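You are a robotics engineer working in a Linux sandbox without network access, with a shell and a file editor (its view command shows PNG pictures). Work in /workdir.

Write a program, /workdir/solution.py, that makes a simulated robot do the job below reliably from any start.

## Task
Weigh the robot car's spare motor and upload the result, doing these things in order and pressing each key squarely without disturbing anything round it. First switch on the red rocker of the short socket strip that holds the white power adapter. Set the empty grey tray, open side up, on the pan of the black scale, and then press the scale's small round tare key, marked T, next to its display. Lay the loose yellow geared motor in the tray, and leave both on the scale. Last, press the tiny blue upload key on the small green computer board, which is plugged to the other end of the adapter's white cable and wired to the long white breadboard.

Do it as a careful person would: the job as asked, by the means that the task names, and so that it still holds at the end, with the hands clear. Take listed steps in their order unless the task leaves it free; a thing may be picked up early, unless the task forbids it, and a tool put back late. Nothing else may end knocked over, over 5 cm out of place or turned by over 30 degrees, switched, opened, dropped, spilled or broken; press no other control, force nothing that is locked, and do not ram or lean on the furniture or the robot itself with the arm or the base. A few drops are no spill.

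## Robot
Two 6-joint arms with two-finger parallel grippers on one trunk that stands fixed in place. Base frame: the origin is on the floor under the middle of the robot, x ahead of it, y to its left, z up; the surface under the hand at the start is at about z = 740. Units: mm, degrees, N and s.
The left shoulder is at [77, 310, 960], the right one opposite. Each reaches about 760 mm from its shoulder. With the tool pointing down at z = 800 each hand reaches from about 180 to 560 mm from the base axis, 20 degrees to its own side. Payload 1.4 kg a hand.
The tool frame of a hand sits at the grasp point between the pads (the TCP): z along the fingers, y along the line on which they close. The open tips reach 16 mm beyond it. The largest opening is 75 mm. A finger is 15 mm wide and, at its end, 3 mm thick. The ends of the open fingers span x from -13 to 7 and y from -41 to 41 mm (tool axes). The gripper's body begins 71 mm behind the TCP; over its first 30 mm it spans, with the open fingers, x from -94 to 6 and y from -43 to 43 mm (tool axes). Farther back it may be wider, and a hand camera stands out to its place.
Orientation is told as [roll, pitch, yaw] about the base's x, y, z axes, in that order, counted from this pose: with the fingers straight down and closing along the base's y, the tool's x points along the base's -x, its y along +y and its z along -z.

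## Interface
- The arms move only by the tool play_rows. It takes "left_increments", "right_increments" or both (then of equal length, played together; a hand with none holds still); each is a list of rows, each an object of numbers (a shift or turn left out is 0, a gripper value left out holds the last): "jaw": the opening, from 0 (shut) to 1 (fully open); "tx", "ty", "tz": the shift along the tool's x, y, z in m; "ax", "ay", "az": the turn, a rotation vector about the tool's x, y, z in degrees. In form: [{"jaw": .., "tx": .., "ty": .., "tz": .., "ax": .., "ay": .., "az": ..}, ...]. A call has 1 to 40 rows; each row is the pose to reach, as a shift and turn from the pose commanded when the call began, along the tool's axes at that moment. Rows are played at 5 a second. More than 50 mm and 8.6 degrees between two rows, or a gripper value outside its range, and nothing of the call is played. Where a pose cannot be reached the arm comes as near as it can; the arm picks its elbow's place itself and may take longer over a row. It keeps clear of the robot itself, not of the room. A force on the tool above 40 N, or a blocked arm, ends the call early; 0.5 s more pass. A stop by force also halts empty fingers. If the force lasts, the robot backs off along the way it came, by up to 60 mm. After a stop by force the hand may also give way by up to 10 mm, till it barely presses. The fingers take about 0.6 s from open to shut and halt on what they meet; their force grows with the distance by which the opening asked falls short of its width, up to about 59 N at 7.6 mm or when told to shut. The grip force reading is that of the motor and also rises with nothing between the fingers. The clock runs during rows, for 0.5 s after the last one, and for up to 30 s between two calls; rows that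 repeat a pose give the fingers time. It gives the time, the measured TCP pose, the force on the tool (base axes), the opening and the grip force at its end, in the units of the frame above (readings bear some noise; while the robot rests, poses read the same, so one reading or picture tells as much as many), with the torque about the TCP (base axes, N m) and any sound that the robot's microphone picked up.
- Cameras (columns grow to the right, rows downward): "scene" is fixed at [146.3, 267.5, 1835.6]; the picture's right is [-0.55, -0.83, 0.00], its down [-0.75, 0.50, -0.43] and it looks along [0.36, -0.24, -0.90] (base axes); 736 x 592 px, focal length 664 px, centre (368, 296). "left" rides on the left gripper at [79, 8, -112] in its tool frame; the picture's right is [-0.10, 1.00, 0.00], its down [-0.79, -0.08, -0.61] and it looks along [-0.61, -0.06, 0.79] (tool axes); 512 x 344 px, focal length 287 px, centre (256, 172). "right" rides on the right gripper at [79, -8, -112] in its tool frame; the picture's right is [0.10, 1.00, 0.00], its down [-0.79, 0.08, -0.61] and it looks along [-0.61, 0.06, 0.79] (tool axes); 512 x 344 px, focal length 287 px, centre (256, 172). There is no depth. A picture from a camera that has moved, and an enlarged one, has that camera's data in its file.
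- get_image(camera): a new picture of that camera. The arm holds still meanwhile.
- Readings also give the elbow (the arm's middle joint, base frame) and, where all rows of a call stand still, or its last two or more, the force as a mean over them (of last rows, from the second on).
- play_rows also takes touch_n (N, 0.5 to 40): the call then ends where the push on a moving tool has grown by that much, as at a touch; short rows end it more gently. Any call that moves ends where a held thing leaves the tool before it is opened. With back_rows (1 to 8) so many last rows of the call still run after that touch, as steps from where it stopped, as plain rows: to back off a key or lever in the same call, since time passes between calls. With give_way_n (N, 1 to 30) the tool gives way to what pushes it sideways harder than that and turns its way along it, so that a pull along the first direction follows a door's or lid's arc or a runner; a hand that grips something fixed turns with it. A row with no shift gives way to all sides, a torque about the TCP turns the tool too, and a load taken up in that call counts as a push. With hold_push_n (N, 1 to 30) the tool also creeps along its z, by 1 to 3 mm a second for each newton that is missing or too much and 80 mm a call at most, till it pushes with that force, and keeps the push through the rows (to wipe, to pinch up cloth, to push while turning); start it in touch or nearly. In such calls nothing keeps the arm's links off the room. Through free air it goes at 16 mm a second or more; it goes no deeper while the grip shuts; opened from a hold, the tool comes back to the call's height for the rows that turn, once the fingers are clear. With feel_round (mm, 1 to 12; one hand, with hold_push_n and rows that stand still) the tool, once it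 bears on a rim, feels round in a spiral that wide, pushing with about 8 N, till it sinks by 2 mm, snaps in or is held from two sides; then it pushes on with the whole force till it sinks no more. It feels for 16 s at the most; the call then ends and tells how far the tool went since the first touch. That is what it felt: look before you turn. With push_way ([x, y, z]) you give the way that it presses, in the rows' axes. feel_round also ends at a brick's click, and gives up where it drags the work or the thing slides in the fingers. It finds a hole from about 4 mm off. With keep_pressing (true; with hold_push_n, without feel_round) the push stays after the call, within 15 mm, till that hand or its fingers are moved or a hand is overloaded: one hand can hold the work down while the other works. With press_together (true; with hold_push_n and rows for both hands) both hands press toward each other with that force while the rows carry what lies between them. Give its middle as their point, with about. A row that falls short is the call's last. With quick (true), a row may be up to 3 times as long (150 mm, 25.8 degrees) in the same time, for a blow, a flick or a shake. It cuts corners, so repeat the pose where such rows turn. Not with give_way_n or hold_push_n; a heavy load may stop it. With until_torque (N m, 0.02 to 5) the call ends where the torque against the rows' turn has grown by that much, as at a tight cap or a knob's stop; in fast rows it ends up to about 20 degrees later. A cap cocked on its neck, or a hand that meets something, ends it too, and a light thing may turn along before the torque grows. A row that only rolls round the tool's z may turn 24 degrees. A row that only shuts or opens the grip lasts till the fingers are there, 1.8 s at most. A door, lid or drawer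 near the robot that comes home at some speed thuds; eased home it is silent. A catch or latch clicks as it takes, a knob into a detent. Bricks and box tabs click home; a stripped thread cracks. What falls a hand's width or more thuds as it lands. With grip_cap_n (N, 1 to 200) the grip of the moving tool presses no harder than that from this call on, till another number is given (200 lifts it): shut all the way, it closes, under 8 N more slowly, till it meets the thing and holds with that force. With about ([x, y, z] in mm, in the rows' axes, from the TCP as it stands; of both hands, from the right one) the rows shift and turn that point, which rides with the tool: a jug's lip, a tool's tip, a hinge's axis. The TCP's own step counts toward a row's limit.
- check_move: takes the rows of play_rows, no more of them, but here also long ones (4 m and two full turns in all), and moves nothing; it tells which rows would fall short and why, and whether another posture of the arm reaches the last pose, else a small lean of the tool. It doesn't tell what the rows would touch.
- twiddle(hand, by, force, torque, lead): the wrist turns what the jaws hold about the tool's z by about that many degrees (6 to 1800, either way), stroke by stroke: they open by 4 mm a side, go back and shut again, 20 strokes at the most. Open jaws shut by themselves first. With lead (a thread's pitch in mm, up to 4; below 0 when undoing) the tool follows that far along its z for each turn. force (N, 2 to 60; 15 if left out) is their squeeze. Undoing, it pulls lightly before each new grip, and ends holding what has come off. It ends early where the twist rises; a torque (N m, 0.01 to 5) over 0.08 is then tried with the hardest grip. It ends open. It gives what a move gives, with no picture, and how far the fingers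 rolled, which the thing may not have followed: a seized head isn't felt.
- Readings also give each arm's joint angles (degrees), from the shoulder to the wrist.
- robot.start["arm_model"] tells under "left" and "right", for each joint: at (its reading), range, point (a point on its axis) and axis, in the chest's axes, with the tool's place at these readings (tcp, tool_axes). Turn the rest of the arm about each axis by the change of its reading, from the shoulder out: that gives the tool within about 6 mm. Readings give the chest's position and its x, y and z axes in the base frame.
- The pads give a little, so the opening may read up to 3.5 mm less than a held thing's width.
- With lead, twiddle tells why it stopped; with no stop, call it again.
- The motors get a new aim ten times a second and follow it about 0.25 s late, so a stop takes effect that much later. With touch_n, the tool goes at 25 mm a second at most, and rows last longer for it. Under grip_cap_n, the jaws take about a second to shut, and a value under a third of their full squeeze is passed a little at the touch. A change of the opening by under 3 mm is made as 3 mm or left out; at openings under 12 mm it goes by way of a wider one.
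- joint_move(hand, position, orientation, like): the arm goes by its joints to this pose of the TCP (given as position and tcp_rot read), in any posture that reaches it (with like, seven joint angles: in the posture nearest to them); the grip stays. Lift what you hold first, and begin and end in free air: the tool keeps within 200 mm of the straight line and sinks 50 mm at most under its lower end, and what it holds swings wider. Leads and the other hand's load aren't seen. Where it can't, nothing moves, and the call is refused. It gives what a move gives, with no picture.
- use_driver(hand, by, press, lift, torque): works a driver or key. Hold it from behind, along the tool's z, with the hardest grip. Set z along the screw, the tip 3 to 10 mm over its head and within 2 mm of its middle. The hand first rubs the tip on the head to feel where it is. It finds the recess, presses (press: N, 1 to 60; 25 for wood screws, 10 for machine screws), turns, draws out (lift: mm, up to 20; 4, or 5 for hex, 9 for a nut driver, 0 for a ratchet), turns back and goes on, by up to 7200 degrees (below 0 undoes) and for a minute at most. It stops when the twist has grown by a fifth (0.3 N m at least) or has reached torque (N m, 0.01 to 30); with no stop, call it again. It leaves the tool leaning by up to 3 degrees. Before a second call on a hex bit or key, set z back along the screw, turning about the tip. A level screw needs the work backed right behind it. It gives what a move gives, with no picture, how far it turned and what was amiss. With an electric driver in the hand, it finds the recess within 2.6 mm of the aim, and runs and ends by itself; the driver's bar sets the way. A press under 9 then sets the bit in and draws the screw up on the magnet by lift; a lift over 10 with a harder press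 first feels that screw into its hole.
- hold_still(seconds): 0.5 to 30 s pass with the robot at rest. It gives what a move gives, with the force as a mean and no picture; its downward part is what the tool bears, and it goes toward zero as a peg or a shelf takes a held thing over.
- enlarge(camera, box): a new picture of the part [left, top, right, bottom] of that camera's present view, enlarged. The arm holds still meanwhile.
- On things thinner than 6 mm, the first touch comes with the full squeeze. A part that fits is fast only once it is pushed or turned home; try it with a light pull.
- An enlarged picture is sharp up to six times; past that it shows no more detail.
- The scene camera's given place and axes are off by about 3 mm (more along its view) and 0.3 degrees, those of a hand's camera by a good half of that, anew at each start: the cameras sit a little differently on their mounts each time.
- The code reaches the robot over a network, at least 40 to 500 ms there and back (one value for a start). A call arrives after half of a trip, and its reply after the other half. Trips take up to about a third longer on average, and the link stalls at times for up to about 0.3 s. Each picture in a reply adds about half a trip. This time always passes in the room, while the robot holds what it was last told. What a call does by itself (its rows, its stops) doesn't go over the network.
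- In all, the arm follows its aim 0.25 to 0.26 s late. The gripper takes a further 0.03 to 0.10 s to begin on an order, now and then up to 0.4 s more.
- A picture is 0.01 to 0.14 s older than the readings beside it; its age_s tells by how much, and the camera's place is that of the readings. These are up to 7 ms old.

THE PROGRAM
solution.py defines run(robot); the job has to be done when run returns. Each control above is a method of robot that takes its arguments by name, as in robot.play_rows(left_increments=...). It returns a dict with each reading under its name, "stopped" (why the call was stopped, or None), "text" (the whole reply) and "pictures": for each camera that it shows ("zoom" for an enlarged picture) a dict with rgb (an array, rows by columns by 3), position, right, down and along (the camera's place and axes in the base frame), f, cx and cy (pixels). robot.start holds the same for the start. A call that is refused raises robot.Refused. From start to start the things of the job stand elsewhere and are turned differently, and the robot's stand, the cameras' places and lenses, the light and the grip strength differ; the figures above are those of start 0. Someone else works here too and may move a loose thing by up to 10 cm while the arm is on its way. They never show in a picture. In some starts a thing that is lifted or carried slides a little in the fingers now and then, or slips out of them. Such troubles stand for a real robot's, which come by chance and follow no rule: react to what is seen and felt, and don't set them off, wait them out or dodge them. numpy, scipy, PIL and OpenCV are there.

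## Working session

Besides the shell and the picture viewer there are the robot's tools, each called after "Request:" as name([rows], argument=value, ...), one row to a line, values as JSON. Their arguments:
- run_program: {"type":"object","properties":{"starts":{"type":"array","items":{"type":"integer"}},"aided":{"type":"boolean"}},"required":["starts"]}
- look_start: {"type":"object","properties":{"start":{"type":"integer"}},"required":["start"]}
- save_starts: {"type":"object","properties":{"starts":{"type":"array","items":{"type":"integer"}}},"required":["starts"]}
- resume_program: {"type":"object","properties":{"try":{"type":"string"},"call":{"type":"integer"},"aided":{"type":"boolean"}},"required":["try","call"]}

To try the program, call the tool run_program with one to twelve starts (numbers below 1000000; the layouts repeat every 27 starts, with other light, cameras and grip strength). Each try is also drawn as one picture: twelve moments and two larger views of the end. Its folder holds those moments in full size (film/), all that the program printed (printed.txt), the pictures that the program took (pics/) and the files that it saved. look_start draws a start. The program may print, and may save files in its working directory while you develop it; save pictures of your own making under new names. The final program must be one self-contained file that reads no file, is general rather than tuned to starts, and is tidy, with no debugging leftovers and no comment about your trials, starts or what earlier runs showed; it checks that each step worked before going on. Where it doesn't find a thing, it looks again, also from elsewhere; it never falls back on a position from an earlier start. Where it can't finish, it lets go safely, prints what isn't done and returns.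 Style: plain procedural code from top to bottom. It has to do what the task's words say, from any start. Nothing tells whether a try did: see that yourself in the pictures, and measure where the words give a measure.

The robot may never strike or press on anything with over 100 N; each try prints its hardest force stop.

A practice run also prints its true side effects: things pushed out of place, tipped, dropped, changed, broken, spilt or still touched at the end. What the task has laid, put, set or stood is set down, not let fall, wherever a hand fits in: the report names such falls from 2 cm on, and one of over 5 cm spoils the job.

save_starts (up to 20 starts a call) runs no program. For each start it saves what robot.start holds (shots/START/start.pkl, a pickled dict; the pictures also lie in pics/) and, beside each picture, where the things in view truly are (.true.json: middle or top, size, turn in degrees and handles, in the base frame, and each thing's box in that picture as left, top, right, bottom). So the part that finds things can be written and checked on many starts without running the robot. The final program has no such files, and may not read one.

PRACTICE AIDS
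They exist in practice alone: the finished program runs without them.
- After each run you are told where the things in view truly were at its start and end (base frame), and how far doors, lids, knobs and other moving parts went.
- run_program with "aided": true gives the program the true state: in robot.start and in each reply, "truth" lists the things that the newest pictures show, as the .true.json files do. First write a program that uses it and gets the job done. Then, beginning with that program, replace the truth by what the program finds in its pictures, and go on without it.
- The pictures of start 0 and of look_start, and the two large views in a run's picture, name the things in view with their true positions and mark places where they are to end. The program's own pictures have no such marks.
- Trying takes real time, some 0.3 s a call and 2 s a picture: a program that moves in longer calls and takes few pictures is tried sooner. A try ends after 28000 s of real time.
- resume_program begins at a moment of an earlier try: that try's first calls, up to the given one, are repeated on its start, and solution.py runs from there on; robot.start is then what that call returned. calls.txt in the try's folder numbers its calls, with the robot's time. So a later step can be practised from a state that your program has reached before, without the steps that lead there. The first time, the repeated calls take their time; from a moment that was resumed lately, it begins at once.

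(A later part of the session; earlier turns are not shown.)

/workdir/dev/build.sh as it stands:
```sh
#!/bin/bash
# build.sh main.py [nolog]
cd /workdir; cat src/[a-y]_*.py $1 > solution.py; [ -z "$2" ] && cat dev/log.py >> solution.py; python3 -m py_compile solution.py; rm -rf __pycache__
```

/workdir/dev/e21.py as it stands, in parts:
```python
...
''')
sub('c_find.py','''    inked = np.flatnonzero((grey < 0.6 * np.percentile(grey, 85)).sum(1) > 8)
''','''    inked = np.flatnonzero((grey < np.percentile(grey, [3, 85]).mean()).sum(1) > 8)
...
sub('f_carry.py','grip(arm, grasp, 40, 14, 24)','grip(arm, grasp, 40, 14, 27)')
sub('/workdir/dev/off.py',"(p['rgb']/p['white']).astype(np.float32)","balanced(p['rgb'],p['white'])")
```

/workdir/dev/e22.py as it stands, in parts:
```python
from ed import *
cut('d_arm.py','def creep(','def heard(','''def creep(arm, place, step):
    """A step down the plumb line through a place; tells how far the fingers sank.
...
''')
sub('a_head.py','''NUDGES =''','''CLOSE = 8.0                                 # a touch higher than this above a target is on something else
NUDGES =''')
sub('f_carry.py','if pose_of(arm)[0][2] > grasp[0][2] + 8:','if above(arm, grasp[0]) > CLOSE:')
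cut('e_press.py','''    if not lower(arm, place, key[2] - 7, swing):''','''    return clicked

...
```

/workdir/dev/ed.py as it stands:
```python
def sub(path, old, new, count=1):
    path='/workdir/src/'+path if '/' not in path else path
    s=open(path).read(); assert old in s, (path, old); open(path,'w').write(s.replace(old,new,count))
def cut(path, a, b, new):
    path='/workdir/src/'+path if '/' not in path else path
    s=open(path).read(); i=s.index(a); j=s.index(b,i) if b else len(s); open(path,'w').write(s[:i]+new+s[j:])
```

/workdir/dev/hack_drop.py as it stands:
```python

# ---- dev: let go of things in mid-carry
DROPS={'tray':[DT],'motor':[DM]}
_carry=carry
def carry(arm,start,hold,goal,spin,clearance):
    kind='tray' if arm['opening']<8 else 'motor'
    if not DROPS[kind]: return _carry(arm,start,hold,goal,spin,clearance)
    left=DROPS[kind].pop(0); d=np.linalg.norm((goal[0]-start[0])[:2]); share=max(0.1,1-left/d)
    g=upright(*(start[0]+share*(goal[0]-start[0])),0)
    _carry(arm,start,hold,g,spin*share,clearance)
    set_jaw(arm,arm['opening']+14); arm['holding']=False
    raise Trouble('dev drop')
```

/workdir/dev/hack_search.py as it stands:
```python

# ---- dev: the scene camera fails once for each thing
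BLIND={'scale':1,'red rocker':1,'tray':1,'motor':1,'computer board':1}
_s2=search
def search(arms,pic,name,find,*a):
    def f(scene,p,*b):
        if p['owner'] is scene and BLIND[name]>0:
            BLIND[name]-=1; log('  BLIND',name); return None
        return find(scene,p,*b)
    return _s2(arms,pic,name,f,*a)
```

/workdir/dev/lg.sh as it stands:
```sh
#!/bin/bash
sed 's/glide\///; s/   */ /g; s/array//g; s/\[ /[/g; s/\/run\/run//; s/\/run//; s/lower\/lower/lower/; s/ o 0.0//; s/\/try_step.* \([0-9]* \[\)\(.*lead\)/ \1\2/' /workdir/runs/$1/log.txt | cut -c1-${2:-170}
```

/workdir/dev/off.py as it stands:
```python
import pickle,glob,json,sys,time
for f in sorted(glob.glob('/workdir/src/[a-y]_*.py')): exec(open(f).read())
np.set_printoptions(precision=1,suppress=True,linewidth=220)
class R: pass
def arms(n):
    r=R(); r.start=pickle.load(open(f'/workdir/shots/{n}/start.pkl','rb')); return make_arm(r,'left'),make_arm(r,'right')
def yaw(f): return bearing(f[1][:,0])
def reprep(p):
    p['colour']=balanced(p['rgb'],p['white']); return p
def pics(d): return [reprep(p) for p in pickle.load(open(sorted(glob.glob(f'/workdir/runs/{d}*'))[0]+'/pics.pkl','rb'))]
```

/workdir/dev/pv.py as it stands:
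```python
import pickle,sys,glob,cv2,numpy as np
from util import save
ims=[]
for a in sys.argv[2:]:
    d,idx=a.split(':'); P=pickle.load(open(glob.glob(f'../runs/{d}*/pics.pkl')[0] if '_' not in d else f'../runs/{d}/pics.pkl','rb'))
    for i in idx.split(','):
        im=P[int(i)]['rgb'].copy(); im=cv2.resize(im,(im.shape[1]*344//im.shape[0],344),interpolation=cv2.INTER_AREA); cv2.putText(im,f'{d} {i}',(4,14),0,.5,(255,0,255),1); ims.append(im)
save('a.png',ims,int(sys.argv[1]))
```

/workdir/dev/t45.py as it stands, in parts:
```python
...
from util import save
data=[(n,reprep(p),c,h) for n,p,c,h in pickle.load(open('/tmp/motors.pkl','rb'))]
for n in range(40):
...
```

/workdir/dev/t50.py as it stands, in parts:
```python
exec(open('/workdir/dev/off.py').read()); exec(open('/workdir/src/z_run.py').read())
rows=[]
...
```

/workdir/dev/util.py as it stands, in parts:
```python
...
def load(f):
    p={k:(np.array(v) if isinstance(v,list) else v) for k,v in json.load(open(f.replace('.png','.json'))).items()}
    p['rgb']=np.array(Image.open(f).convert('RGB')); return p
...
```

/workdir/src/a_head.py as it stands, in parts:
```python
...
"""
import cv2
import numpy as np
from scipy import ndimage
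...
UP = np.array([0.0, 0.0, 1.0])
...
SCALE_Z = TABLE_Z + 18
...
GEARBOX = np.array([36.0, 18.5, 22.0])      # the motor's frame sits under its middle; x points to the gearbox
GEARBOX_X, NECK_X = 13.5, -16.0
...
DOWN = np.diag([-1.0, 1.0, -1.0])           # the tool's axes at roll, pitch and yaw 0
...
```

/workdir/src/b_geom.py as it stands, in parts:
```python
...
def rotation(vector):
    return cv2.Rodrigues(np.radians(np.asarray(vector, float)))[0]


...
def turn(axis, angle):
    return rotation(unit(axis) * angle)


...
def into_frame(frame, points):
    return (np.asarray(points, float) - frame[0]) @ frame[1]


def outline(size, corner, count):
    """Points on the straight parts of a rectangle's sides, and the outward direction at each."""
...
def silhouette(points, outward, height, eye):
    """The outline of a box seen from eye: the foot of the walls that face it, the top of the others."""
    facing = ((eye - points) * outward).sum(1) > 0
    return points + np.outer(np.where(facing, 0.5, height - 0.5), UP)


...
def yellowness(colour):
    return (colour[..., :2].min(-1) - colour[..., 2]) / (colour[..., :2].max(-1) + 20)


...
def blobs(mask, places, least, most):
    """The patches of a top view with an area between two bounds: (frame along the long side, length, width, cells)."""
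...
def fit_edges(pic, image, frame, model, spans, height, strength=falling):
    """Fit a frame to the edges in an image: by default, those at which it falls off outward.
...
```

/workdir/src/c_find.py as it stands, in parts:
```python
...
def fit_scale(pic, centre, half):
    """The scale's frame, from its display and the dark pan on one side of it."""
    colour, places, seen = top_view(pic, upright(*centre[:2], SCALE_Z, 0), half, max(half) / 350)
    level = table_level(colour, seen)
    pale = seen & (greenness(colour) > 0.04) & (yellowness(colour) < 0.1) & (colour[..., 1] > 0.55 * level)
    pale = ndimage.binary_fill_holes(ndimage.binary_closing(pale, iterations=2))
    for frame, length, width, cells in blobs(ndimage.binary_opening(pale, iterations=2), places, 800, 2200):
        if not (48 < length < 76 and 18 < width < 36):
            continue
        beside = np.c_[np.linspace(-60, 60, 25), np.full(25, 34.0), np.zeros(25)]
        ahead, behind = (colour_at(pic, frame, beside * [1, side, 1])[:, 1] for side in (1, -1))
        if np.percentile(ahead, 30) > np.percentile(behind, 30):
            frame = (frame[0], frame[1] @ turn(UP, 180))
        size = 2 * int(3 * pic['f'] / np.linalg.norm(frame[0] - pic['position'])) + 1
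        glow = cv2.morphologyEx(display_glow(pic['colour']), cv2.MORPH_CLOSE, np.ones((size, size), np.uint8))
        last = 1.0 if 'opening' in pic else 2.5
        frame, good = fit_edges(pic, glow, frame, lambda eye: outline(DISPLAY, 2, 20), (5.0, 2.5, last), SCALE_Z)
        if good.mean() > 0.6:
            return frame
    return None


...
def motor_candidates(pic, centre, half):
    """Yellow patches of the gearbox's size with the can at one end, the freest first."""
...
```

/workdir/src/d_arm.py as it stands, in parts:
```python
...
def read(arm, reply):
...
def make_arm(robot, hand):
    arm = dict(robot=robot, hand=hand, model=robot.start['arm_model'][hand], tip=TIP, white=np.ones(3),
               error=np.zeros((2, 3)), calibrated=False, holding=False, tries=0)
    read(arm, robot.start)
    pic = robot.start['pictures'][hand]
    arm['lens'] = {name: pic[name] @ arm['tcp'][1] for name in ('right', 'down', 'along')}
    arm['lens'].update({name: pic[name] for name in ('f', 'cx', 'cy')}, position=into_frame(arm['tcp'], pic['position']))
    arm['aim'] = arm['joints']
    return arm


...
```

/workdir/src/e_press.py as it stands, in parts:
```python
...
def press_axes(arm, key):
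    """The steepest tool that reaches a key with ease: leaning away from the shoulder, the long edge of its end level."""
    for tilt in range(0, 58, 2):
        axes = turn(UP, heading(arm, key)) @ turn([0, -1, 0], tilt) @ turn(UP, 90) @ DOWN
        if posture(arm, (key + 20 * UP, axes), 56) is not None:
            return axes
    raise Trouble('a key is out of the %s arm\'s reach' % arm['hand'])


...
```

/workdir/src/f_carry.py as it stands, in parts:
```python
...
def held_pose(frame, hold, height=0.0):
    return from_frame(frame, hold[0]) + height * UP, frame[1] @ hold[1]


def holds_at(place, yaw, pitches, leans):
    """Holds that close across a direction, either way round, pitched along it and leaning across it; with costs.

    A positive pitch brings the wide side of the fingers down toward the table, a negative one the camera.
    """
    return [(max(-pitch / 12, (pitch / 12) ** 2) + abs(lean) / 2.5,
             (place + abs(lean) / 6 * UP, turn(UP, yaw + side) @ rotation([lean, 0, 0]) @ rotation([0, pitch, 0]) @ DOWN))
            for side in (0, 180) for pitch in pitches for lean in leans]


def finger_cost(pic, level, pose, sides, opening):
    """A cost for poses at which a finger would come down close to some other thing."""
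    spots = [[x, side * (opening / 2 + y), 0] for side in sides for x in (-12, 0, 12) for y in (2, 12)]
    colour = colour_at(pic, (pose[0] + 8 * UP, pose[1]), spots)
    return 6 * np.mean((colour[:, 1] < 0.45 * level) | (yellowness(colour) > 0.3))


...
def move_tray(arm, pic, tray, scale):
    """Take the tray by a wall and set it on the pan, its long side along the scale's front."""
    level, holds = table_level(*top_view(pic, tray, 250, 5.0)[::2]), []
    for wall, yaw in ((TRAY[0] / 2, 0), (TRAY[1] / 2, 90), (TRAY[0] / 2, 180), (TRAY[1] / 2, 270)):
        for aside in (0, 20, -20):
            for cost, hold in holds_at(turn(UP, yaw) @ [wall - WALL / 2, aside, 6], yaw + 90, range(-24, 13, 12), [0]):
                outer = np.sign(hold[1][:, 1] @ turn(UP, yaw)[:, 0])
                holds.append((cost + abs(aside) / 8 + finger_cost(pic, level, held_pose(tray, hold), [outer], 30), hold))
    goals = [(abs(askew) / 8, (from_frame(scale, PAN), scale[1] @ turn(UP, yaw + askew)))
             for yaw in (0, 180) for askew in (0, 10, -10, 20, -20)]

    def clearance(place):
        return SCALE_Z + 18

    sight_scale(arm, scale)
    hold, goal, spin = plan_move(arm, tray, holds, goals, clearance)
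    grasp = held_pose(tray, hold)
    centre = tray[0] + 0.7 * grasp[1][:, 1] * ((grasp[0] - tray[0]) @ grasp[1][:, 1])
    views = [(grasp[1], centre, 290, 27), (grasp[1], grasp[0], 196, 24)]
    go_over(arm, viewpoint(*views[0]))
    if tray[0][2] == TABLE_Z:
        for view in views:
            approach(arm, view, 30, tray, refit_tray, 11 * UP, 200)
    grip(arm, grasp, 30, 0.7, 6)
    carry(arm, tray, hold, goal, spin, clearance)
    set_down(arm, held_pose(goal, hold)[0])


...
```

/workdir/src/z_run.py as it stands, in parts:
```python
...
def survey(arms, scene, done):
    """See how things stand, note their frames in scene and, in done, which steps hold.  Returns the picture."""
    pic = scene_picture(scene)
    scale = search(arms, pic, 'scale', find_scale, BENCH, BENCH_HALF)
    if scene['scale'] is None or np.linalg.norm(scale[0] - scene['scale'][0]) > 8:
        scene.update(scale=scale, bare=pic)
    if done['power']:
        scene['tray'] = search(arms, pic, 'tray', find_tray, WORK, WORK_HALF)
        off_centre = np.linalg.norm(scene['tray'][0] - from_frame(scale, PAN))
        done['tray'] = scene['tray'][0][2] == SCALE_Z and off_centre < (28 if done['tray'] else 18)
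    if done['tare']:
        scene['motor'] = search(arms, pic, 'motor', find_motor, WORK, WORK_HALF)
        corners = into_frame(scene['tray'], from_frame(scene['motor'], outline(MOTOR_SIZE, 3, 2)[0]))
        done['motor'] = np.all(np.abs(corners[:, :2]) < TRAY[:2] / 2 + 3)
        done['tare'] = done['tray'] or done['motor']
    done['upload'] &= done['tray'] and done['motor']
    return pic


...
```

```bash
cd /workdir/dev && python3 - <<'EOF'
from ed import *
sub('z_run.py',"scene['tray'][0][2] == SCALE_Z and off_centre","off_centre")
sub('d_arm.py',"""    arm['lens'].update({name: pic[name] for name in ('f', 'cx', 'cy')}, position=into_frame(arm['tcp'], pic['position']))
""","""    arm['lens'].update(f=pic['f'], cx=pic['cx'], cy=pic['cy'], position=into_frame(arm['tcp'], pic['position']))
""")
sub('e_press.py','''"""The steepest tool that reaches a key with ease: leaning away from the shoulder, the long edge of its end level."""''','''"""The steepest tool that reaches a key with ease: pointing outward, the long edges of its end level."""''')
cut('f_carry.py',"    return [(max(-pitch / 12","def finger_cost(","""    holds = []
    for side, pitch, lean in product((0, 180), pitches, leans):
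        axes = turn(UP, yaw + side) @ rotation([lean, 0, 0]) @ rotation([0, pitch, 0]) @ DOWN
        holds.append((max(-pitch / 12, (pitch / 12) ** 2) + abs(lean) / 2.5, (place + abs(lean) / 6 * UP, axes)))
    return holds


""")
sub('a_head.py','import cv2\n','from itertools import product\n\nimport cv2\n')
sub('f_carry.py',"""                holds.append((cost + abs(aside) / 8 + finger_cost(pic, level, held_pose(tray, hold), [outer], 30), hold))
""","""                cost += abs(aside) / 8 + finger_cost(pic, level, held_pose(tray, hold), [outer], 30)
                holds.append((cost, hold))
""")
sub('c_find.py',"for frame, length, width, cells in blobs(ndimage.binary_opening(pale","for frame, length, width, _ in blobs(ndimage.binary_opening(pale")
s=open('/workdir/src/b_geom.py').read().rstrip('\n')+'\n\n\n'; open('/workdir/src/b_geom.py','w').write(s)
EOF
cd .. && dev/build.sh src/z_run.py nolog && awk 'length>120{print NR": "$0}' solution.py; python3 -m pycodestyle --max-line-length=120 solution.py 2>&1 | head; grep -n "#" solution.py | grep -v "^[0-9]*:# ----" | sed -n '30,60p'; grep -n -i "start\b\|trial\|runs\?\b\|tried\|debug" solution.py | grep '#\|"""' 
```

```text
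python3.13: No module named pycodestyle
22:TRIES = 8                                   # how often a step is tried at most
```

```bash
cd /workdir && dev/build.sh src/z_run.py && cat dev/hack_search.py >> solution.py && sed 's/DT/110/; s/DM/70/' dev/hack_drop.py >> solution.py && python3 -m py_compile solution.py && rm -rf __pycache__
```

```text
(no output)
```

Request:
run_program(starts=[85,121], aided=true)

```text
start 85: the program ran to its end; ended at 423 s after 360 calls; force stops 0; side effects: none; picture: runs/036_start85/film.png
truly, at the start (base frame, mm): short socket rail switch middle [619.0, 235.0, 784.0], turned to -12.0 degrees (shut -12.0, open 12.0); grey recycling tray middle [351.0, -79.0, 751.0], turned 12.0 degrees; kitchen scale pan top [540.0, -52.0, 758.0], turned 0.0 degrees; kitchen scale tare button middle [595.0, -156.0, 759.0], slid to -0.0 (shut 0.0, open 2.0); geared motor middle [404.0, -240.0, 751.0], turned 82.0 degrees; grey recycling tray floor top [351.0, -79.0, 742.0], turned 12.0 degrees; marker pen middle [430.0, -340.0, 749.0], turned -70.0 degrees; kitchen scale middle [540.0, -70.0, 749.0], turned 0.0 degrees
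truly, at the end (base frame, mm): short socket rail switch middle [621.0, 235.0, 784.0], turned to 12.0 degrees (shut -12.0, open 12.0); grey recycling tray middle [541.0, -53.0, 769.0], turned 0.0 degrees; kitchen scale pan top [540.0, -52.0, 758.0], turned 0.0 degrees; kitchen scale tare button middle [595.0, -156.0, 759.0], slid to -0.0 (shut 0.0, open 2.0); geared motor middle [511.0, -59.0, 771.0], turned -46.0 degrees; grey recycling tray floor top [541.0, -53.0, 760.0], turned 0.0 degrees; pliers middle [427.0, -520.0, 748.0], turned -98.0 degrees; marker pen middle [430.0, -340.0, 749.0], turned -70.0 degrees; insulating tape middle [490.0, -690.0, 749.0], turned -90.0 degrees; empty tape core middle [435.0, -755.0, 749.0], turned -90.0 degrees
truly, parts that move: short socket rail switch turns from -12 (shut) to 12 (open) degrees: -12 at the start, -12 to 12 on the way, 12 at the end; kitchen scale tare button slides from 0 (shut) to 2 (open) mm: -0 at the start, -0 to 2 on the way, -0 at the end; upload button slides from 0 (shut) to 1 (open) mm: -0 at the start, -0 to 1 on the way, -0 at the end
Trouble: dev drop
Trouble: dev drop
Trouble: the right hand camera does not find a thing where it was seen
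The motor is weighed and the result uploaded.

start 121: the program ran to its end; ended at 532 s after 452 calls; force stops 0; side effects: none; picture: runs/036_start121/film.png
truly, at the start (base frame, mm): short socket rail switch middle [619.0, 285.0, 784.0], turned to -12.0 degrees (shut -12.0, open 12.0); grey recycling tray middle [262.0, -48.0, 751.0], turned 88.0 degrees; kitchen scale pan top [540.0, -2.0, 758.0], turned 0.0 degrees; kitchen scale tare button middle [595.0, -106.0, 759.0], slid to -0.0 (shut 0.0, open 2.0); geared motor middle [410.0, -155.0, 751.0], turned 59.0 degrees; grey recycling tray floor top [262.0, -48.0, 742.0], turned 88.0 degrees; marker pen middle [430.0, -290.0, 749.0], turned -70.0 degrees; kitchen scale middle [540.0, -20.0, 749.0], turned 0.0 degrees
truly, at the end (base frame, mm): short socket rail switch middle [621.0, 285.0, 784.0], turned to 12.0 degrees (shut -12.0, open 12.0); grey recycling tray middle [541.0, 2.0, 769.0], turned 0.0 degrees; kitchen scale pan top [540.0, -2.0, 758.0], turned 0.0 degrees; kitchen scale tare button middle [595.0, -106.0, 759.0], slid to -0.0 (shut 0.0, open 2.0); geared motor middle [508.0, -79.0, 767.0], turned -2.0 degrees; grey recycling tray floor top [541.0, 2.0, 760.0], turned 0.0 degrees; pliers middle [427.0, -470.0, 748.0], turned -98.0 degrees; marker pen middle [430.0, -290.0, 749.0], turned -70.0 degrees; insulating tape middle [490.0, -640.0, 749.0], turned -90.0 degrees; empty tape core middle [435.0, -705.0, 749.0], turned -90.0 degrees
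truly, parts that move: short socket rail switch turns from -12 (shut) to 12 (open) degrees: -12 at the start, -12 to 12 on the way, 12 at the end; kitchen scale tare button slides from 0 (shut) to 2 (open) mm: -0 at the start, -0 to 2 on the way, -0 at the end; upload button slides from 0 (shut) to 1 (open) mm: -0 at the start, -0 to -0 on the way, -0 at the end
Trouble: dev drop
Trouble: dev drop
Trouble: the right hand camera does not find a thing where it was seen
Trouble: the fingers did not shut on what was expected
Trouble: the right hand camera does not find a thing where it was seen
Trouble: the right hand camera does not find a thing where it was seen
Trouble: the fingers did not shut on what was expected
Trouble: the right hand camera does not find a thing where it was seen
Trouble: the right hand camera does not find a thing where it was seen
Not done: lay the motor in the tray; press the upload key
```

```bash
cd /workdir/dev && ./lg.sh 036_start121 200 | awk '/STEP motor/{f++} f' | grep "STEP\|FOUND motor\|scenepic\|TROUBLE\|  pic\|sight\|plan\|set_jaw/grip\|LOWERED" | sed 's/ error.*//; s/lead.* o / o /; s/Trouble(.the//' | cut -c1-130 | tr '\n' '|' | cut -c1-3800
```

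```text
STEP motor| plan [411.8 -153. 740. ] 147 ('hold', ([3., 0., 5.]), 'y', ([-0., -1., 0.]), 'z', ([-0.4, 0. , -0.9]), 'goal', ([547.5, 7.5, 760.| sight 7.8| sight 0.5| LOWERED False [-0.9 -0.5 0.2]|320.6 r set_jaw/grip/move_motor/try_ 2 [-0.6 -0.7 0. ]  o 17.5 |TROUBLE Trouble('dev drop')| scenepic 55| scenepic 56| FOUND motor [512.7 -74.2 760. ] -157|STEP motor| plan [512.7 -74.2 760. ] -157 ('hold', ([3., 0., 5.]), 'y', ([-0., -1., 0.]), 'z', ([-0.4, 0. , -0.9]), 'goal', ([547.5, 7.5, 760| sight 36.3| sight 12.4| sight 14.5| sight None| sight 12.4| sight None|TROUBLE  right hand camera does not find a thing where it was seen')| scenepic 63| scenepic 64| FOUND motor [512.6 -74.3 760. ] -157|STEP motor| plan [512.6 -74.3 760. ] -157 ('hold', ([3., 0., 5.]), 'y', ([-0., -1., 0.]), 'z', ([-0.4, 0. , -0.9]), 'goal', ([547.5, 7.5, 760| sight 36.4| sight None| sight 14.6| sight 2.1| LOWERED False [-1.4 -0.7 0.5]|387.6 r set_jaw/grip/move_motor/try_ 2 [-1.5 -0.3 0.6] lead [0.01 0.64 0.07 -0.38 -0.01 -0.19] F [-1. -1.3 0.9] |389.0 r set_jaw/grip/move_motor/try_ 2 [-0.3 0.6 0.2]  o 40.0 |TROUBLE  fingers did not shut on what was expected')| scenepic 70| scenepic 71| FOUND motor [512.6 -74.3 760. ] -157|STEP motor| plan [512.6 -74.3 760. ] -157 ('hold', ([3., 0., 5.]), 'y', ([-0., -1., 0.]), 'z', ([-0.4, 0. , -0.9]), 'goal', ([538. , 6.7, 760| sight 36.7| sight None| sight 14.4| sight None| sight None|TROUBLE  right hand camera does not find a thing where it was seen')| scenepic 77| scenepic 78| FOUND motor [512.6 -74.3 760. ] -157|STEP motor| plan [512.6 -74.3 760. ] -157 ('hold', ([3., 0., 5.]), 'y', ([-0., -1., 0.]), 'z', ([-0.4, 0. , -0.9]), 'goal', ([547.5, 7.5, 760| sight 36.3| sight 11.1| sight None| sight None| sight 12.4| sight None|TROUBLE  right hand camera does not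 find a thing where it was seen')| scenepic 85| scenepic 86| FOUND motor [512.6 -74.3 760. ] -157|STEP motor| plan [512.6 -74.3 760. ] -157 ('hold', ([3., 0., 5.]), 'y', ([-0., -1., 0.]), 'z', ([-0.4, 0. , -0.9]), 'goal', ([538. , 6.7, 760| sight 36.6| sight None| sight 11.3| sight 1.7| LOWERED False [-1.1 -0.7 0.6]|474.4 r set_jaw/grip/move_motor/try_ 2 [-1. -0.2 -0.1] lead [-0.11 0.62 0.09 -0.05 -0.28 -0.32] F [0.9 0.7 1.9] |475.6 r set_jaw/grip/move_motor/try_ 2 [-0.8 -0.3 -0.6]  o 40.0 |TROUBLE  fingers did not shut on what was expected')| scenepic 92| scenepic 93| FOUND motor [512.6 -74.3 760. ] -157|STEP motor| plan [512.6 -74.3 760. ] -157 ('hold', ([3., 0., 5.]), 'y', ([-0., -1., 0.]), 'z', ([-0.4, 0. , -0.9]), 'goal', ([547.5, 7.5, 760| sight 36.0| sight 10.8| sight 5.7| sight 6.5| sight 14.7| sight None|TROUBLE  right hand camera does not find a thing where it was seen')| scenepic 100| scenepic 101| FOUND motor [512.6 -74.2 760. ] -157|STEP motor| plan [512.6 -74.2 760. ] -157 ('hold', ([3., 0., 5.]), 'y', ([-0., -1., 0.]), 'z', ([-0.4, 0. , -0.9]), 'goal', ([547.5, 7.5, 760| sight 36.1| sight 11.0| sight 5.6| sight None| sight None| sight None|TROUBLE  right hand camera does not find a thing where it was seen')| scenepic 108| scenepic 109| FOUND motor [512.6 -74.3 760. ] -157|
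```

```bash
cd /workdir/dev && ./lg.sh 036_start85 200 | awk '/STEP motor/{f++} f' | grep "STEP\|FOUND motor\|scenepic\|TROUBLE\|  pic\|sight\|LOWERED" | sed 's/ error.*//; s/Trouble(.the//' | cut -c1-50 | tr '\n' '|' | cut -c1-900; python3 pv.py 3 036_start121:56,57,58,66,68,69
```

```text
STEP motor| sight 12.1| sight 2.6| LOWERED False [-4.5 -1. -0.6]|TROUBLE Trouble('dev drop')| scenepic 48| FOUND motor [429.2 -140. 740. ] 145|STEP motor| sight None| sight None| sight None|TROUBLE  right hand camera does not find a thing w| scenepic 52| FOUND motor [407.5 -81.1 740. ] 164|STEP motor| sight 5.8| sight 7.5| sight 2.9| LOWERED True [-2. -0.8 1. ]| LOWERED True [0.2 0.9 -2.9]| scenepic 58| scenepic 59| FOUND motor [514.7 -55.6 760. ] 105|STEP upload| scenepic 60| sight 3.2| sight 1.1| LOWERED True [0.3 -0.5 -2.8]| scenepic 69| scenepic 70| FOUND motor [514.6 -55.6 760. ] 105|
```

View /workdir/dev/a.png

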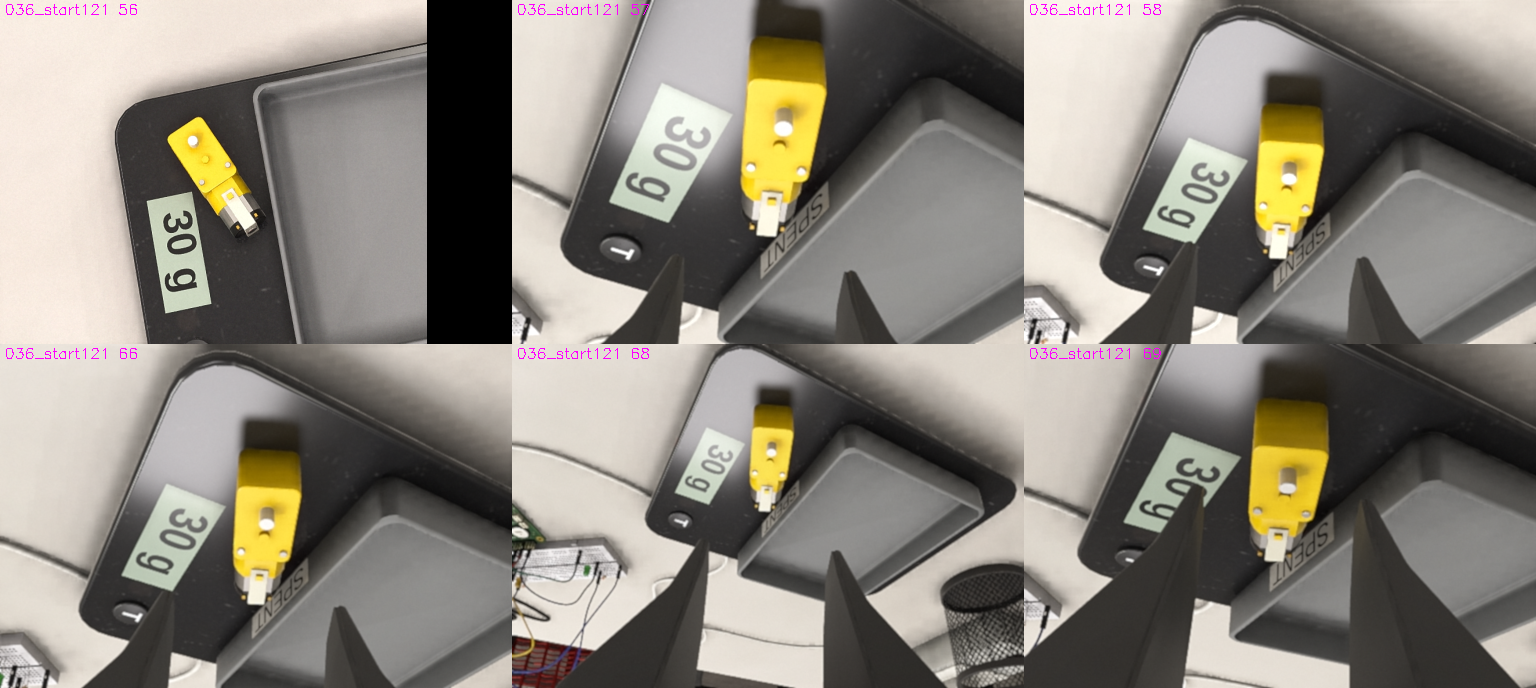

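```bash
cd /workdir/dev && cat > t51.py <<'EOF'
exec(open('/workdir/dev/off.py').read())
from util import save
data=[(n,reprep(p),c,h) for n,p,c,h in pickle.load(open('/tmp/motors.pkl','rb')) if p['cam']!='scene']
for d in ('036_start121','036_start85'):
    for i,p in enumerate(pics(d)):
        if p['cam']!='scene' and 'frame' in p and abs(p['opening']-40)<2: data.append((d[9:]+':%d'%i,p,p['frame'][0],(70,70)))
def model(size):
    def m(eye):
        points, outward = outline(size, 4, 20)
        points = silhouette(points + [GEARBOX_X, 0, 0], outward, size[2], eye)
        points[:20] = np.c_[np.full(20, NECK_X), np.linspace(-3, 3, 20), np.full(20, size[2] - 0.3)]
        return points, outward
    return m
U=[]
for n,p,c,h in data:
    cs=motor_candidates(p,c,h)
    if not cs: continue
    out=[]
    for size in (GEARBOX,GEARBOX[[0,2,1]]):
        f,good=fit_edges(dict(p,slack=(10.,1.5)),yellowness(p['colour']),cs[0],model(size),(16.,8.,4.,2.,1.5),c[2])
        out.append((f[0][2]-c[2],good.reshape(4,-1).sum(1),good.mean()>0.55 and good[:40].sum()>8))
    if n.startswith(('121','85')) and (n.startswith('85') or int(n[4:])<80) or abs(out[1][0])<abs(out[0][0])+5 or not out[0][2]: print(n,*('%.0f %s %s |'%o for o in out))
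    else: U.append((out[0][0],out[1][0]))
print(np.percentile(U,[0,10,50,90,100],axis=0).T)
EOF
python3 t51.py
```

```text
024:1:20 -10 [20 20 18 19] True | -2 [14 20 20  0] True |
024:1:21 2 [20 20 20 19] True | 3 [19 20  0 20] True |
024:1:22 1 [20 20 18 18] True | -6 [20 20 18 18] True |
024:1:23 4 [20 20 16 20] True | -4 [20 20 20 20] True |
024:1:26 -9 [20 20 15 20] True | -5 [19 20  0 20] True |
024:1:27 1 [20 20 20 18] True | 2 [20 20  0 20] True |
024:16:23 -7 [20 20 17  0] True | -3 [20 20 17  0] True |
024:16:24 0 [20 20 17  5] True | 4 [20 20 18  0] True |
024:28:21 -6 [20 20 17 19] True | 3 [13 19 18  0] True |
024:28:22 -4 [20 20 17 20] True | 6 [20 18 19  0] True |
024:28:25 -8 [20 20 16 20] True | 3 [13 19 16  0] True |
024:28:28 -1 [20 20 20 20] True | -5 [20 20 20  5] True |
024:28:30 -5 [20 20 19 20] True | 3 [14 19 19  0] True |
024:28:31 -5 [20 20 17 20] True | 6 [20 18 19  0] True |
025:14:23 -8 [20 19 20 16] True | -5 [20 17 20  0] True |
025:14:24 -3 [20 20 20 15] True | 1 [20 18 20  0] True |
025:28:22 -8 [20 20 20 20] True | -4 [20 20  0 20] True |
025:28:23 1 [20 20 20 19] True | 3 [19 20 20  0] True |
026:10:22 -6 [20 20 17 20] True | -3 [20 20  0 20] True |
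026:10:23 1 [20 20 17 18] True | 3 [20 20  0 18] True |
026:12:22 -2 [20 20 18 20] True | 1 [20 20  0 20] True |
026:15:21 -6 [20 20 20 17] True | 1 [20 20 20  0] True |
026:20:28 -7 [20 20 18 17] True | -2 [20 20 19  0] True |
026:20:29 1 [20 20 17  3] True | 5 [20 20 17  0] True |
026:5:23 -7 [20 20 19 17] True | 1 [18 20 20  0] True |
026:7:20 0 [20  0 11  0] False | 0 [20  0 14  0] False |
026:7:21 -5 [20 20  9 20] True | 4 [20 20  0 20] True |
026:7:22 -12 [20 20 20 20] True | -6 [20 20 20 20] True |
026:7:24 -4 [20 20 20 17] True | 4 [17 20 20  0] True |
027:17:22 -5 [20 20 20 20] True | 1 [18 13  4  7] False |
027:18:23 -5 [20 20 20 20] True | 2 [20 20 20  0] True |
027:19:22 -7 [20 20 20 20] True | -3 [20 20 20  0] True |
027:19:23 2 [20 20 18 18] True | 5 [20 20 20  0] True |
027:21:23 -3 [20 20 15 15] True | 5 [20 20 18  0] True |
027:22:22 -1 [19 20 18 17] True | 2 [20 20  0 18] True |
027:22:23 -2 [20 20 18 20] True | 3 [17 19 19  0] True |
027:23:29 -3 [20 20 15 13] True | 3 [20 20  0 17] True |
028:24:57 -4 [20 20 16 16] True | 3 [20 20 18  0] True |
029:0:25 -11 [20  0 12 15] True | -16 [20  0  4 16] False |
029:0:26 -5 [20 20 20 20] True | -1 [20 20 20  0] True |
029:0:27 -6 [20 20 20 17] True | -2 [20 20 20  0] True |
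029:0:29 -7 [20 20 15 20] True | -3 [20 20  0 20] True |
029:0:30 2 [20 20 17 18] True | 3 [20 20  0 20] True |
029:0:34 -5 [20 20 17 19] True | -4 [20 20  3 20] True |
029:0:35 -4 [20 20 19 19] True | -4 [20 20  5 20] True |
029:0:36 -4 [20 20 20 20] True | -5 [20 20 10 20] True |
029:4:61 -4 [20 20 16 16] True | 3 [20 20 19  0] True |
029:4:66 -6 [20 20 17  4] True | 2 [19 20 20  0] True |
029:4:72 -16 [20 20 20  0] True | -7 [20 20 20  7] True |
029:4:73 -19 [20 20 20  0] True | -9 [20 20 19 19] True |
029:4:74 -22 [20 20 20  0] True | -11 [20 20 20 20] True |
029:4:77 -17 [18 20 20  0] True | -8 [20 20 20  6] True |
029:4:78 -19 [20 20 20  0] True | -9 [20 20 20 19] True |
029:4:79 -21 [20 20 20  4] True | -12 [20 20 20 20] True |
029:8:31 -8 [20 20 17 18] True | -7 [20 20  0 18] True |
029:8:32 0 [20 20 18 18] True | 3 [20 20  0 18] True |
121:52 -7 [20 20 20 17] True | 1 [19 20 20  0] True |
121:53 0 [20 20 20 17] True | 8 [20 20 20  0] True |
121:57 14 [20  0 13 19] True | 1 [20  3 16 16] True |
121:58 2 [ 1 20 16 20] True | -14 [10 20 20 20] True |
121:59 -1 [19  0 13 19] True | -13 [20  9  5 15] True |
121:61 11 [ 0 20 17 17] True | -13 [ 9 20 20 20] True |
121:65 14 [20  0 13 19] True | -3 [20  0 16 16] True |
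121:67 14 [ 0 20 16 17] True | -10 [11 20 20 20] True |
121:68 1 [ 0 20 16 19] True | -25 [ 9 20 20 20] True |
121:72 14 [20  0 13 19] True | -4 [20  0 17 16] True |
121:74 14 [ 0 20 15 17] True | -10 [ 9 20 20 20] True |
121:76 10 [ 0 20 18 19] True | -16 [ 0 20 20 20] True |
121:79 14 [19  0 13 19] True | -3 [20  0 17 20] True |
121:83 10 [ 2 20 20 20] True | -14 [10 20 20 20] True |
121:87 14 [19  0 13 19] True | -3 [20  0 16 16] True |
121:89 8 [ 3 20 19 20] True | -11 [ 9 20 20 20] True |
121:94 14 [20  0 13 19] True | -3 [20  0 17 20] True |
121:96 -2 [19  0 13  9] False | -21 [20  0 16 20] True |
121:102 14 [20  0 13 19] True | -3 [20  0 17 20] True |
121:104 -2 [19  0 13  9] False | -21 [20  0 15 20] True |
121:107 15 [ 0 20 19 19] True | -13 [10 20 20 20] True |
85:45 -6 [20 20 18 20] True | 1 [20 20 18  0] True |
85:46 1 [20 20 20 20] True | 8 [20 20 20  0] True |
85:50 7 [20  0 14 14] True | -14 [20  0 17 18] True |
85:51 13 [20  0 16 15] True | -9 [20  0 19 19] True |
85:53 -7 [14 12  5  6] False | -20 [20 20 20  0] True |
85:54 -7 [15 20  3 20] True | -20 [20 20  0 20] True |
85:55 1 [11 20 20  0] True | -12 [20 20  0 20] True |
[[ -8.8  -2.2   0.5   5.1   6.2]
 [-24.4 -21.6   6.8   8.6   8.9]]
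```

```bash
cd /workdir; cat dev/build.sh; wc -l src/*; cat src/a_head.py src/b_geom.py
```

```text
#!/bin/bash
# build.sh main.py [nolog]
cd /workdir; cat src/[a-y]_*.py $1 > solution.py; [ -z "$2" ] && cat dev/log.py >> solution.py; python3 -m py_compile solution.py; rm -rf __pycache__
   64 src/a_head.py
  203 src/b_geom.py
  244 src/c_find.py
  330 src/d_arm.py
  109 src/e_press.py
  225 src/f_carry.py
  179 src/z_run.py
 1354 total
"""Weigh the spare motor and upload the result.

The scene camera finds the things.  The arms' readings are off by a centimetre and some degrees, so
before each press, grasp or set-down the hand's own camera fits the known shape of the target and the
last move is made relative to that.  Lengths are in mm, angles in degrees, forces in N.
A frame is a pair (origin, axes); the axes are the columns of a rotation matrix.
"""
from itertools import product

import cv2
import numpy as np
from scipy import ndimage
from scipy.optimize import least_squares
from scipy.spatial.transform import Rotation

UP = np.array([0.0, 0.0, 1.0])
TABLE_Z = 740.0
BENCH, BENCH_HALF = np.array([520.0, 0.0, TABLE_Z]), (355, 520)     # the part of the table that the arms reach
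WORK, WORK_HALF = np.array([430.0, 0.0, TABLE_Z]), (275, 450)       # the part of it where they can take things
STEPS = dict(power='switch on the socket strip', tray='set the tray on the pan', tare='tare the scale',
             motor='lay the motor in the tray', upload='press the upload key')
TRIES = 8                                   # how often a step is tried at most
CLOSE = 8.0                                 # a touch higher than this above a target is on something else
NUDGES = (0, 0, 2, -2, 1, -1, 3.5, -3.5)    # how far beyond a key to aim, try by try

# The things, each in its own frame.
BEZEL = np.array([27.0, 19.0])              # black surround of the rocker; x points to the I mark
BEZEL_Z = TABLE_Z + 40
ROCKER_SPOT = np.array([5.2, 0.0, 8.3])     # where the raised I end is pressed
DISPLAY = np.array([60.0, 24.0])            # the scale's frame sits on its display; y points to the pan
SCALE_Z = TABLE_Z + 18
SCALE_MIDDLE, SCALE_SIZE = np.array([0.0, 86.0, 0.0]), np.array([160.0, 208.0])
PAN = np.array([0.0, 104.0, 0.0])
TARE_KEY = np.array([55.0, 0.0, 3.0])
TRAY = np.array([150.0, 110.0, 22.0])       # the frame sits in the middle of its underside
WALL = 3.0
GEARBOX = np.array([36.0, 18.5, 22.0])      # the motor's frame sits under its middle; x points to the gearbox
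GEARBOX_X, NECK_X = 13.5, -16.0
MOTOR_SIZE = np.array([68.0, 19.0])
MOTOR_HOLD = np.array([3.0, 0.0, 5.0])      # where the fingers' end goes
BOARD_Z = TABLE_Z + 4
RINGS = np.array([[0.0, 0.0, 0.0], [-60.0, 0.3, 0.0], [0.0, 47.8, 0.0], [-59.6, 46.8, 0.0]])
UPLOAD_KEY = np.array([0.5, 9.2, 11.2])     # top of the blue key, from the nearest gold ring

# The robot.
DOWN = np.diag([-1.0, 1.0, -1.0])           # the tool's axes at roll, pitch and yaw 0
CHEST = np.array([0.0, 0.0, 960.0])
JOINTS = [0, 1, 3, 4, 5, 6]                 # the readings' third joint is a dummy
PLAY = np.array([0.1, 0.6, 0.35, 0.25, 0.17, 0.15])     # lead that each joint needs, at least, against its friction
STIFFNESS = np.array([80.0, 80.0, 80.0, 10.0, 10.0, 10.0]) * np.radians(1000)       # N mm per degree
TIP = np.array([-0.5, 0.0, 16.0])           # middle of the shut fingers' end, in the tool's frame
TIP_EDGE = 1.3                              # from there to its long edges
CORNER = np.array([6.3, 1.5, 15.0])         # the fingertip's corner that the hand camera sees; y is from the pad's face
LENS = np.array([79.0, 0.0, -112.0])        # about where the hand camera is
BULK = np.array([[x, side * y, z] for side in (1, -1)       # the hand's corners, from the fingers' end
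                 for x, y, z in ((-96, 52, -68), (-96, 52, -110), (8, 52, -68), (8, 52, -110), (90, 24, -120))])
STAND_X, STAND_Z = 178.0, 875.0             # the hand has to stay ahead of or above the robot's stand
SIDE = {'left': 1, 'right': -1}


class Trouble(Exception):
    """A step that can't be finished."""


# ---------------------------------------------------------------- geometry

def unit(vector):
    return np.asarray(vector, float) / np.linalg.norm(vector)


def rotation(vector):
    return cv2.Rodrigues(np.radians(np.asarray(vector, float)))[0]


def rotation_vector(matrix):
    return Rotation.from_matrix(matrix).as_rotvec(degrees=True)


def turn(axis, angle):
    return rotation(unit(axis) * angle)


def bearing(vector):
    return np.degrees(np.arctan2(vector[1], vector[0]))


def wrap(angle, period=360.0):
    return (angle + period / 2) % period - period / 2


def upright(x, y, z, yaw):
    return np.array([x, y, z], float), turn(UP, yaw)


def from_frame(frame, points):
    return frame[0] + np.asarray(points, float) @ frame[1].T


def into_frame(frame, points):
    return (np.asarray(points, float) - frame[0]) @ frame[1]


def outline(size, corner, count):
    """Points on the straight parts of a rectangle's sides, and the outward direction at each."""
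    points, outward = [], []
    for axis in (0, 1):
        for sign in (-1, 1):
            side = np.zeros((count, 3))
            side[:, axis] = sign * size[axis] / 2
            side[:, 1 - axis] = np.linspace(-1, 1, count) * (size[1 - axis] / 2 - corner)
            points.append(side)
            outward.append(np.tile(sign * np.eye(3)[axis], (count, 1)))
    return np.vstack(points), np.vstack(outward)


def silhouette(points, outward, height, eye):
    """The outline of a box seen from eye: the foot of the walls that face it, the top of the others."""
    facing = ((eye - points) * outward).sum(1) > 0
    return points + np.outer(np.where(facing, 0.5, height - 0.5), UP)


# ---------------------------------------------------------------- pictures

def project(pic, points):
    offset = np.asarray(points, float) - pic['position']
    depth = np.maximum(offset @ pic['along'], 1.0)
    return np.stack([pic['cx'] + pic['f'] * (offset @ pic['right']) / depth,
                     pic['cy'] + pic['f'] * (offset @ pic['down']) / depth], -1)


def pixel_ray(pic, pixel):
    return unit(pic['along'] * pic['f'] + pic['right'] * (pixel[0] - pic['cx']) + pic['down'] * (pixel[1] - pic['cy']))


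def sample(image, pixels):
    pixels = (pixels - 0.5).astype(np.float32)
    return cv2.remap(image, pixels[..., 0], pixels[..., 1], cv2.INTER_LINEAR, borderMode=cv2.BORDER_REPLICATE)


def in_view(pic, pixels):
    """Which pixels lie inside the picture and clear of the camera's own hand."""
    height, width = pic['rgb'].shape[:2]
    seen = (pixels[..., 0] > 1) & (pixels[..., 0] < width - 1) & (pixels[..., 1] > 1) & (pixels[..., 1] < height - 1)
    if 'opening' in pic:
        aside = np.abs(pixels[..., 0] - pic['cx']) / pic['f'] - pic['opening'] / 302
        below = (pixels[..., 1] - pic['cy']) / pic['f'] + 0.15
        spread = 0.6 + pic['opening'] / 85
        seen &= (below < 0.4) & ~((below > 0) & (aside > -0.035) & (aside < 0.03 + spread * below))
    return seen


def top_view(pic, frame, half, step):
    """The picture redrawn on the xy plane of a frame: colours, the place of each cell, and which are seen."""
    xs, ys = (np.arange(-h, h + step / 2, step) for h in np.broadcast_to(half, 2))
    places = from_frame(frame, np.stack(np.meshgrid(xs, ys, [0.0], indexing='ij'), -1)[:, :, 0])
    pixels = project(pic, places)
    shrink = step * pic['f'] / np.linalg.norm(frame[0] - pic['position'])
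    colour = cv2.GaussianBlur(pic['colour'], (0, 0), max(0.4, 0.4 * shrink))
    return sample(colour, pixels), places, in_view(pic, pixels)


def table_level(colour, seen):
    grey = colour[..., 1][seen]
    return np.median(grey[grey >= np.percentile(grey, 65)])


def balanced(rgb, white):
    """Colours in which the table is grey, even where it is overexposed."""
    return np.minimum(rgb / white, 255 / white.max()).astype(np.float32)


def redness(colour):
    return (colour[..., 0] - colour[..., 1:].max(-1)) / (colour[..., 0] + 20)


def yellowness(colour):
    return (colour[..., :2].min(-1) - colour[..., 2]) / (colour[..., :2].max(-1) + 20)


def greenness(colour):
    return (2 * colour[..., 1] - colour[..., 0] - colour[..., 2]) / (colour[..., 1] + 20)


def blueness(colour):
    return (colour[..., 2] - colour[..., 0]) / (colour[..., 2] + 20)


def blobs(mask, places, least, most):
    """The patches of a top view with an area between two bounds: (frame along the long side, length, width, cells)."""
    step = np.linalg.norm(places[1, 0] - places[0, 0])
    labels, count = ndimage.label(mask, np.ones((3, 3)))
    areas = np.bincount(labels.ravel()) * step ** 2
    found = []
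    for label in range(1, count + 1):
        if least <= areas[label] <= most:
            cells = labels == label
            (x, y), (length, width), yaw = cv2.minAreaRect(places[cells][:, :2].astype(np.float32))
            if width > length:
                length, width, yaw = width, length, yaw + 90
            found.append((upright(x, y, places[0, 0, 2], yaw), length + step, width + step, cells))
    return found


def colour_at(pic, frame, points):
    return sample(pic['colour'], project(pic, from_frame(frame, points))[None])[0]


def fit_frame(pic, frame, points, pixels, normals, noise, height):
    """Move a frame that lies about level at a height till its points fall on the pixels, along the normals.

    Returns the frame and each point's misfit in mm.
    """
    scale = np.linalg.norm(frame[0] - pic['position']) / pic['f']
    height_slack, lean_slack = pic['slack']

    def moved(x):
        return frame[0] + x[:3], rotation(x[3:]) @ frame[1]

    def misfit(x):
        return ((project(pic, from_frame(moved(x), points)) - pixels) * normals).sum(1) * scale

    def cost(x):
        origin, axes = moved(x)
        error = misfit(x) / noise
        return np.r_[np.sign(error) * np.sqrt(np.log1p(error ** 2)) * min(1.0, 4 / len(error) ** 0.5),
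                     x[:2] / 200, (origin[2] - height) / height_slack, np.degrees(axes[:2, 2]) / lean_slack]

    best = least_squares(cost, np.zeros(6), x_scale=1.0).x
    return moved(best), misfit(best)


def falling(profiles, blur, step):
    """How steeply profiles fall at each sample, per mm, once blurred over so many mm."""
    return -ndimage.gaussian_filter1d(profiles, max(blur / step, 1.0), 1, 1, mode='nearest', truncate=6) / step


def fit_edges(pic, image, frame, model, spans, height, strength=falling):
    """Fit a frame to the edges in an image: by default, those at which it falls off outward.

    model(eye) gives the points and their outward directions; they are sought within ever smaller spans.
    Returns the frame and which points are seen and lie on such an edge.
    """
    scale = np.linalg.norm(frame[0] - pic['position']) / pic['f']
    for span in spans:
        points, outward = model(into_frame(frame, pic['position']))
        steps = np.linspace(-1.3, 1.3, 53) * span
        pixels = project(pic, from_frame(frame, points[:, None] + steps[:, None] * outward[:, None]))
        fall = strength(sample(image, pixels), 0.8 * scale, steps[1] - steps[0])
        before, top, after = fall[:, 5:-7], fall[:, 6:-6], fall[:, 7:-5]
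        peaks = (top >= np.maximum(before, after)) & (top >= top.max(1, keepdims=True))
        rows, peak = np.arange(len(points)), peaks.argmax(1)
        before, top, after = before[rows, peak], top[rows, peak], after[rows, peak]
        shift = np.clip(0.5 * (after - before) / np.maximum(2 * top - before - after, 1e-9), -0.5, 0.5)
        found = pixels[rows, peak + 6] + shift[:, None] * (pixels[rows, peak + 7] - pixels[rows, peak + 6])
        good = in_view(pic, pixels[:, 6:-6]).all(1) & peaks.any(1)
        if good.any():
            good &= top > 0.2 * np.percentile(top[good], 80)
        if good.sum() < 12:
            return frame, np.zeros_like(good)
        tangent = project(pic, from_frame(frame, points + np.cross(UP, outward))) - pixels[:, 26]
        normals = tangent[:, ::-1] * [1, -1] / np.linalg.norm(tangent, axis=1)[:, None]
        noise = max(span / 5, scale)
        frame, misfit = fit_frame(pic, frame, points[good], found[good], normals[good], noise, height)
    good[good] = np.abs(misfit) < 1.7 * noise
    return frame, good
```

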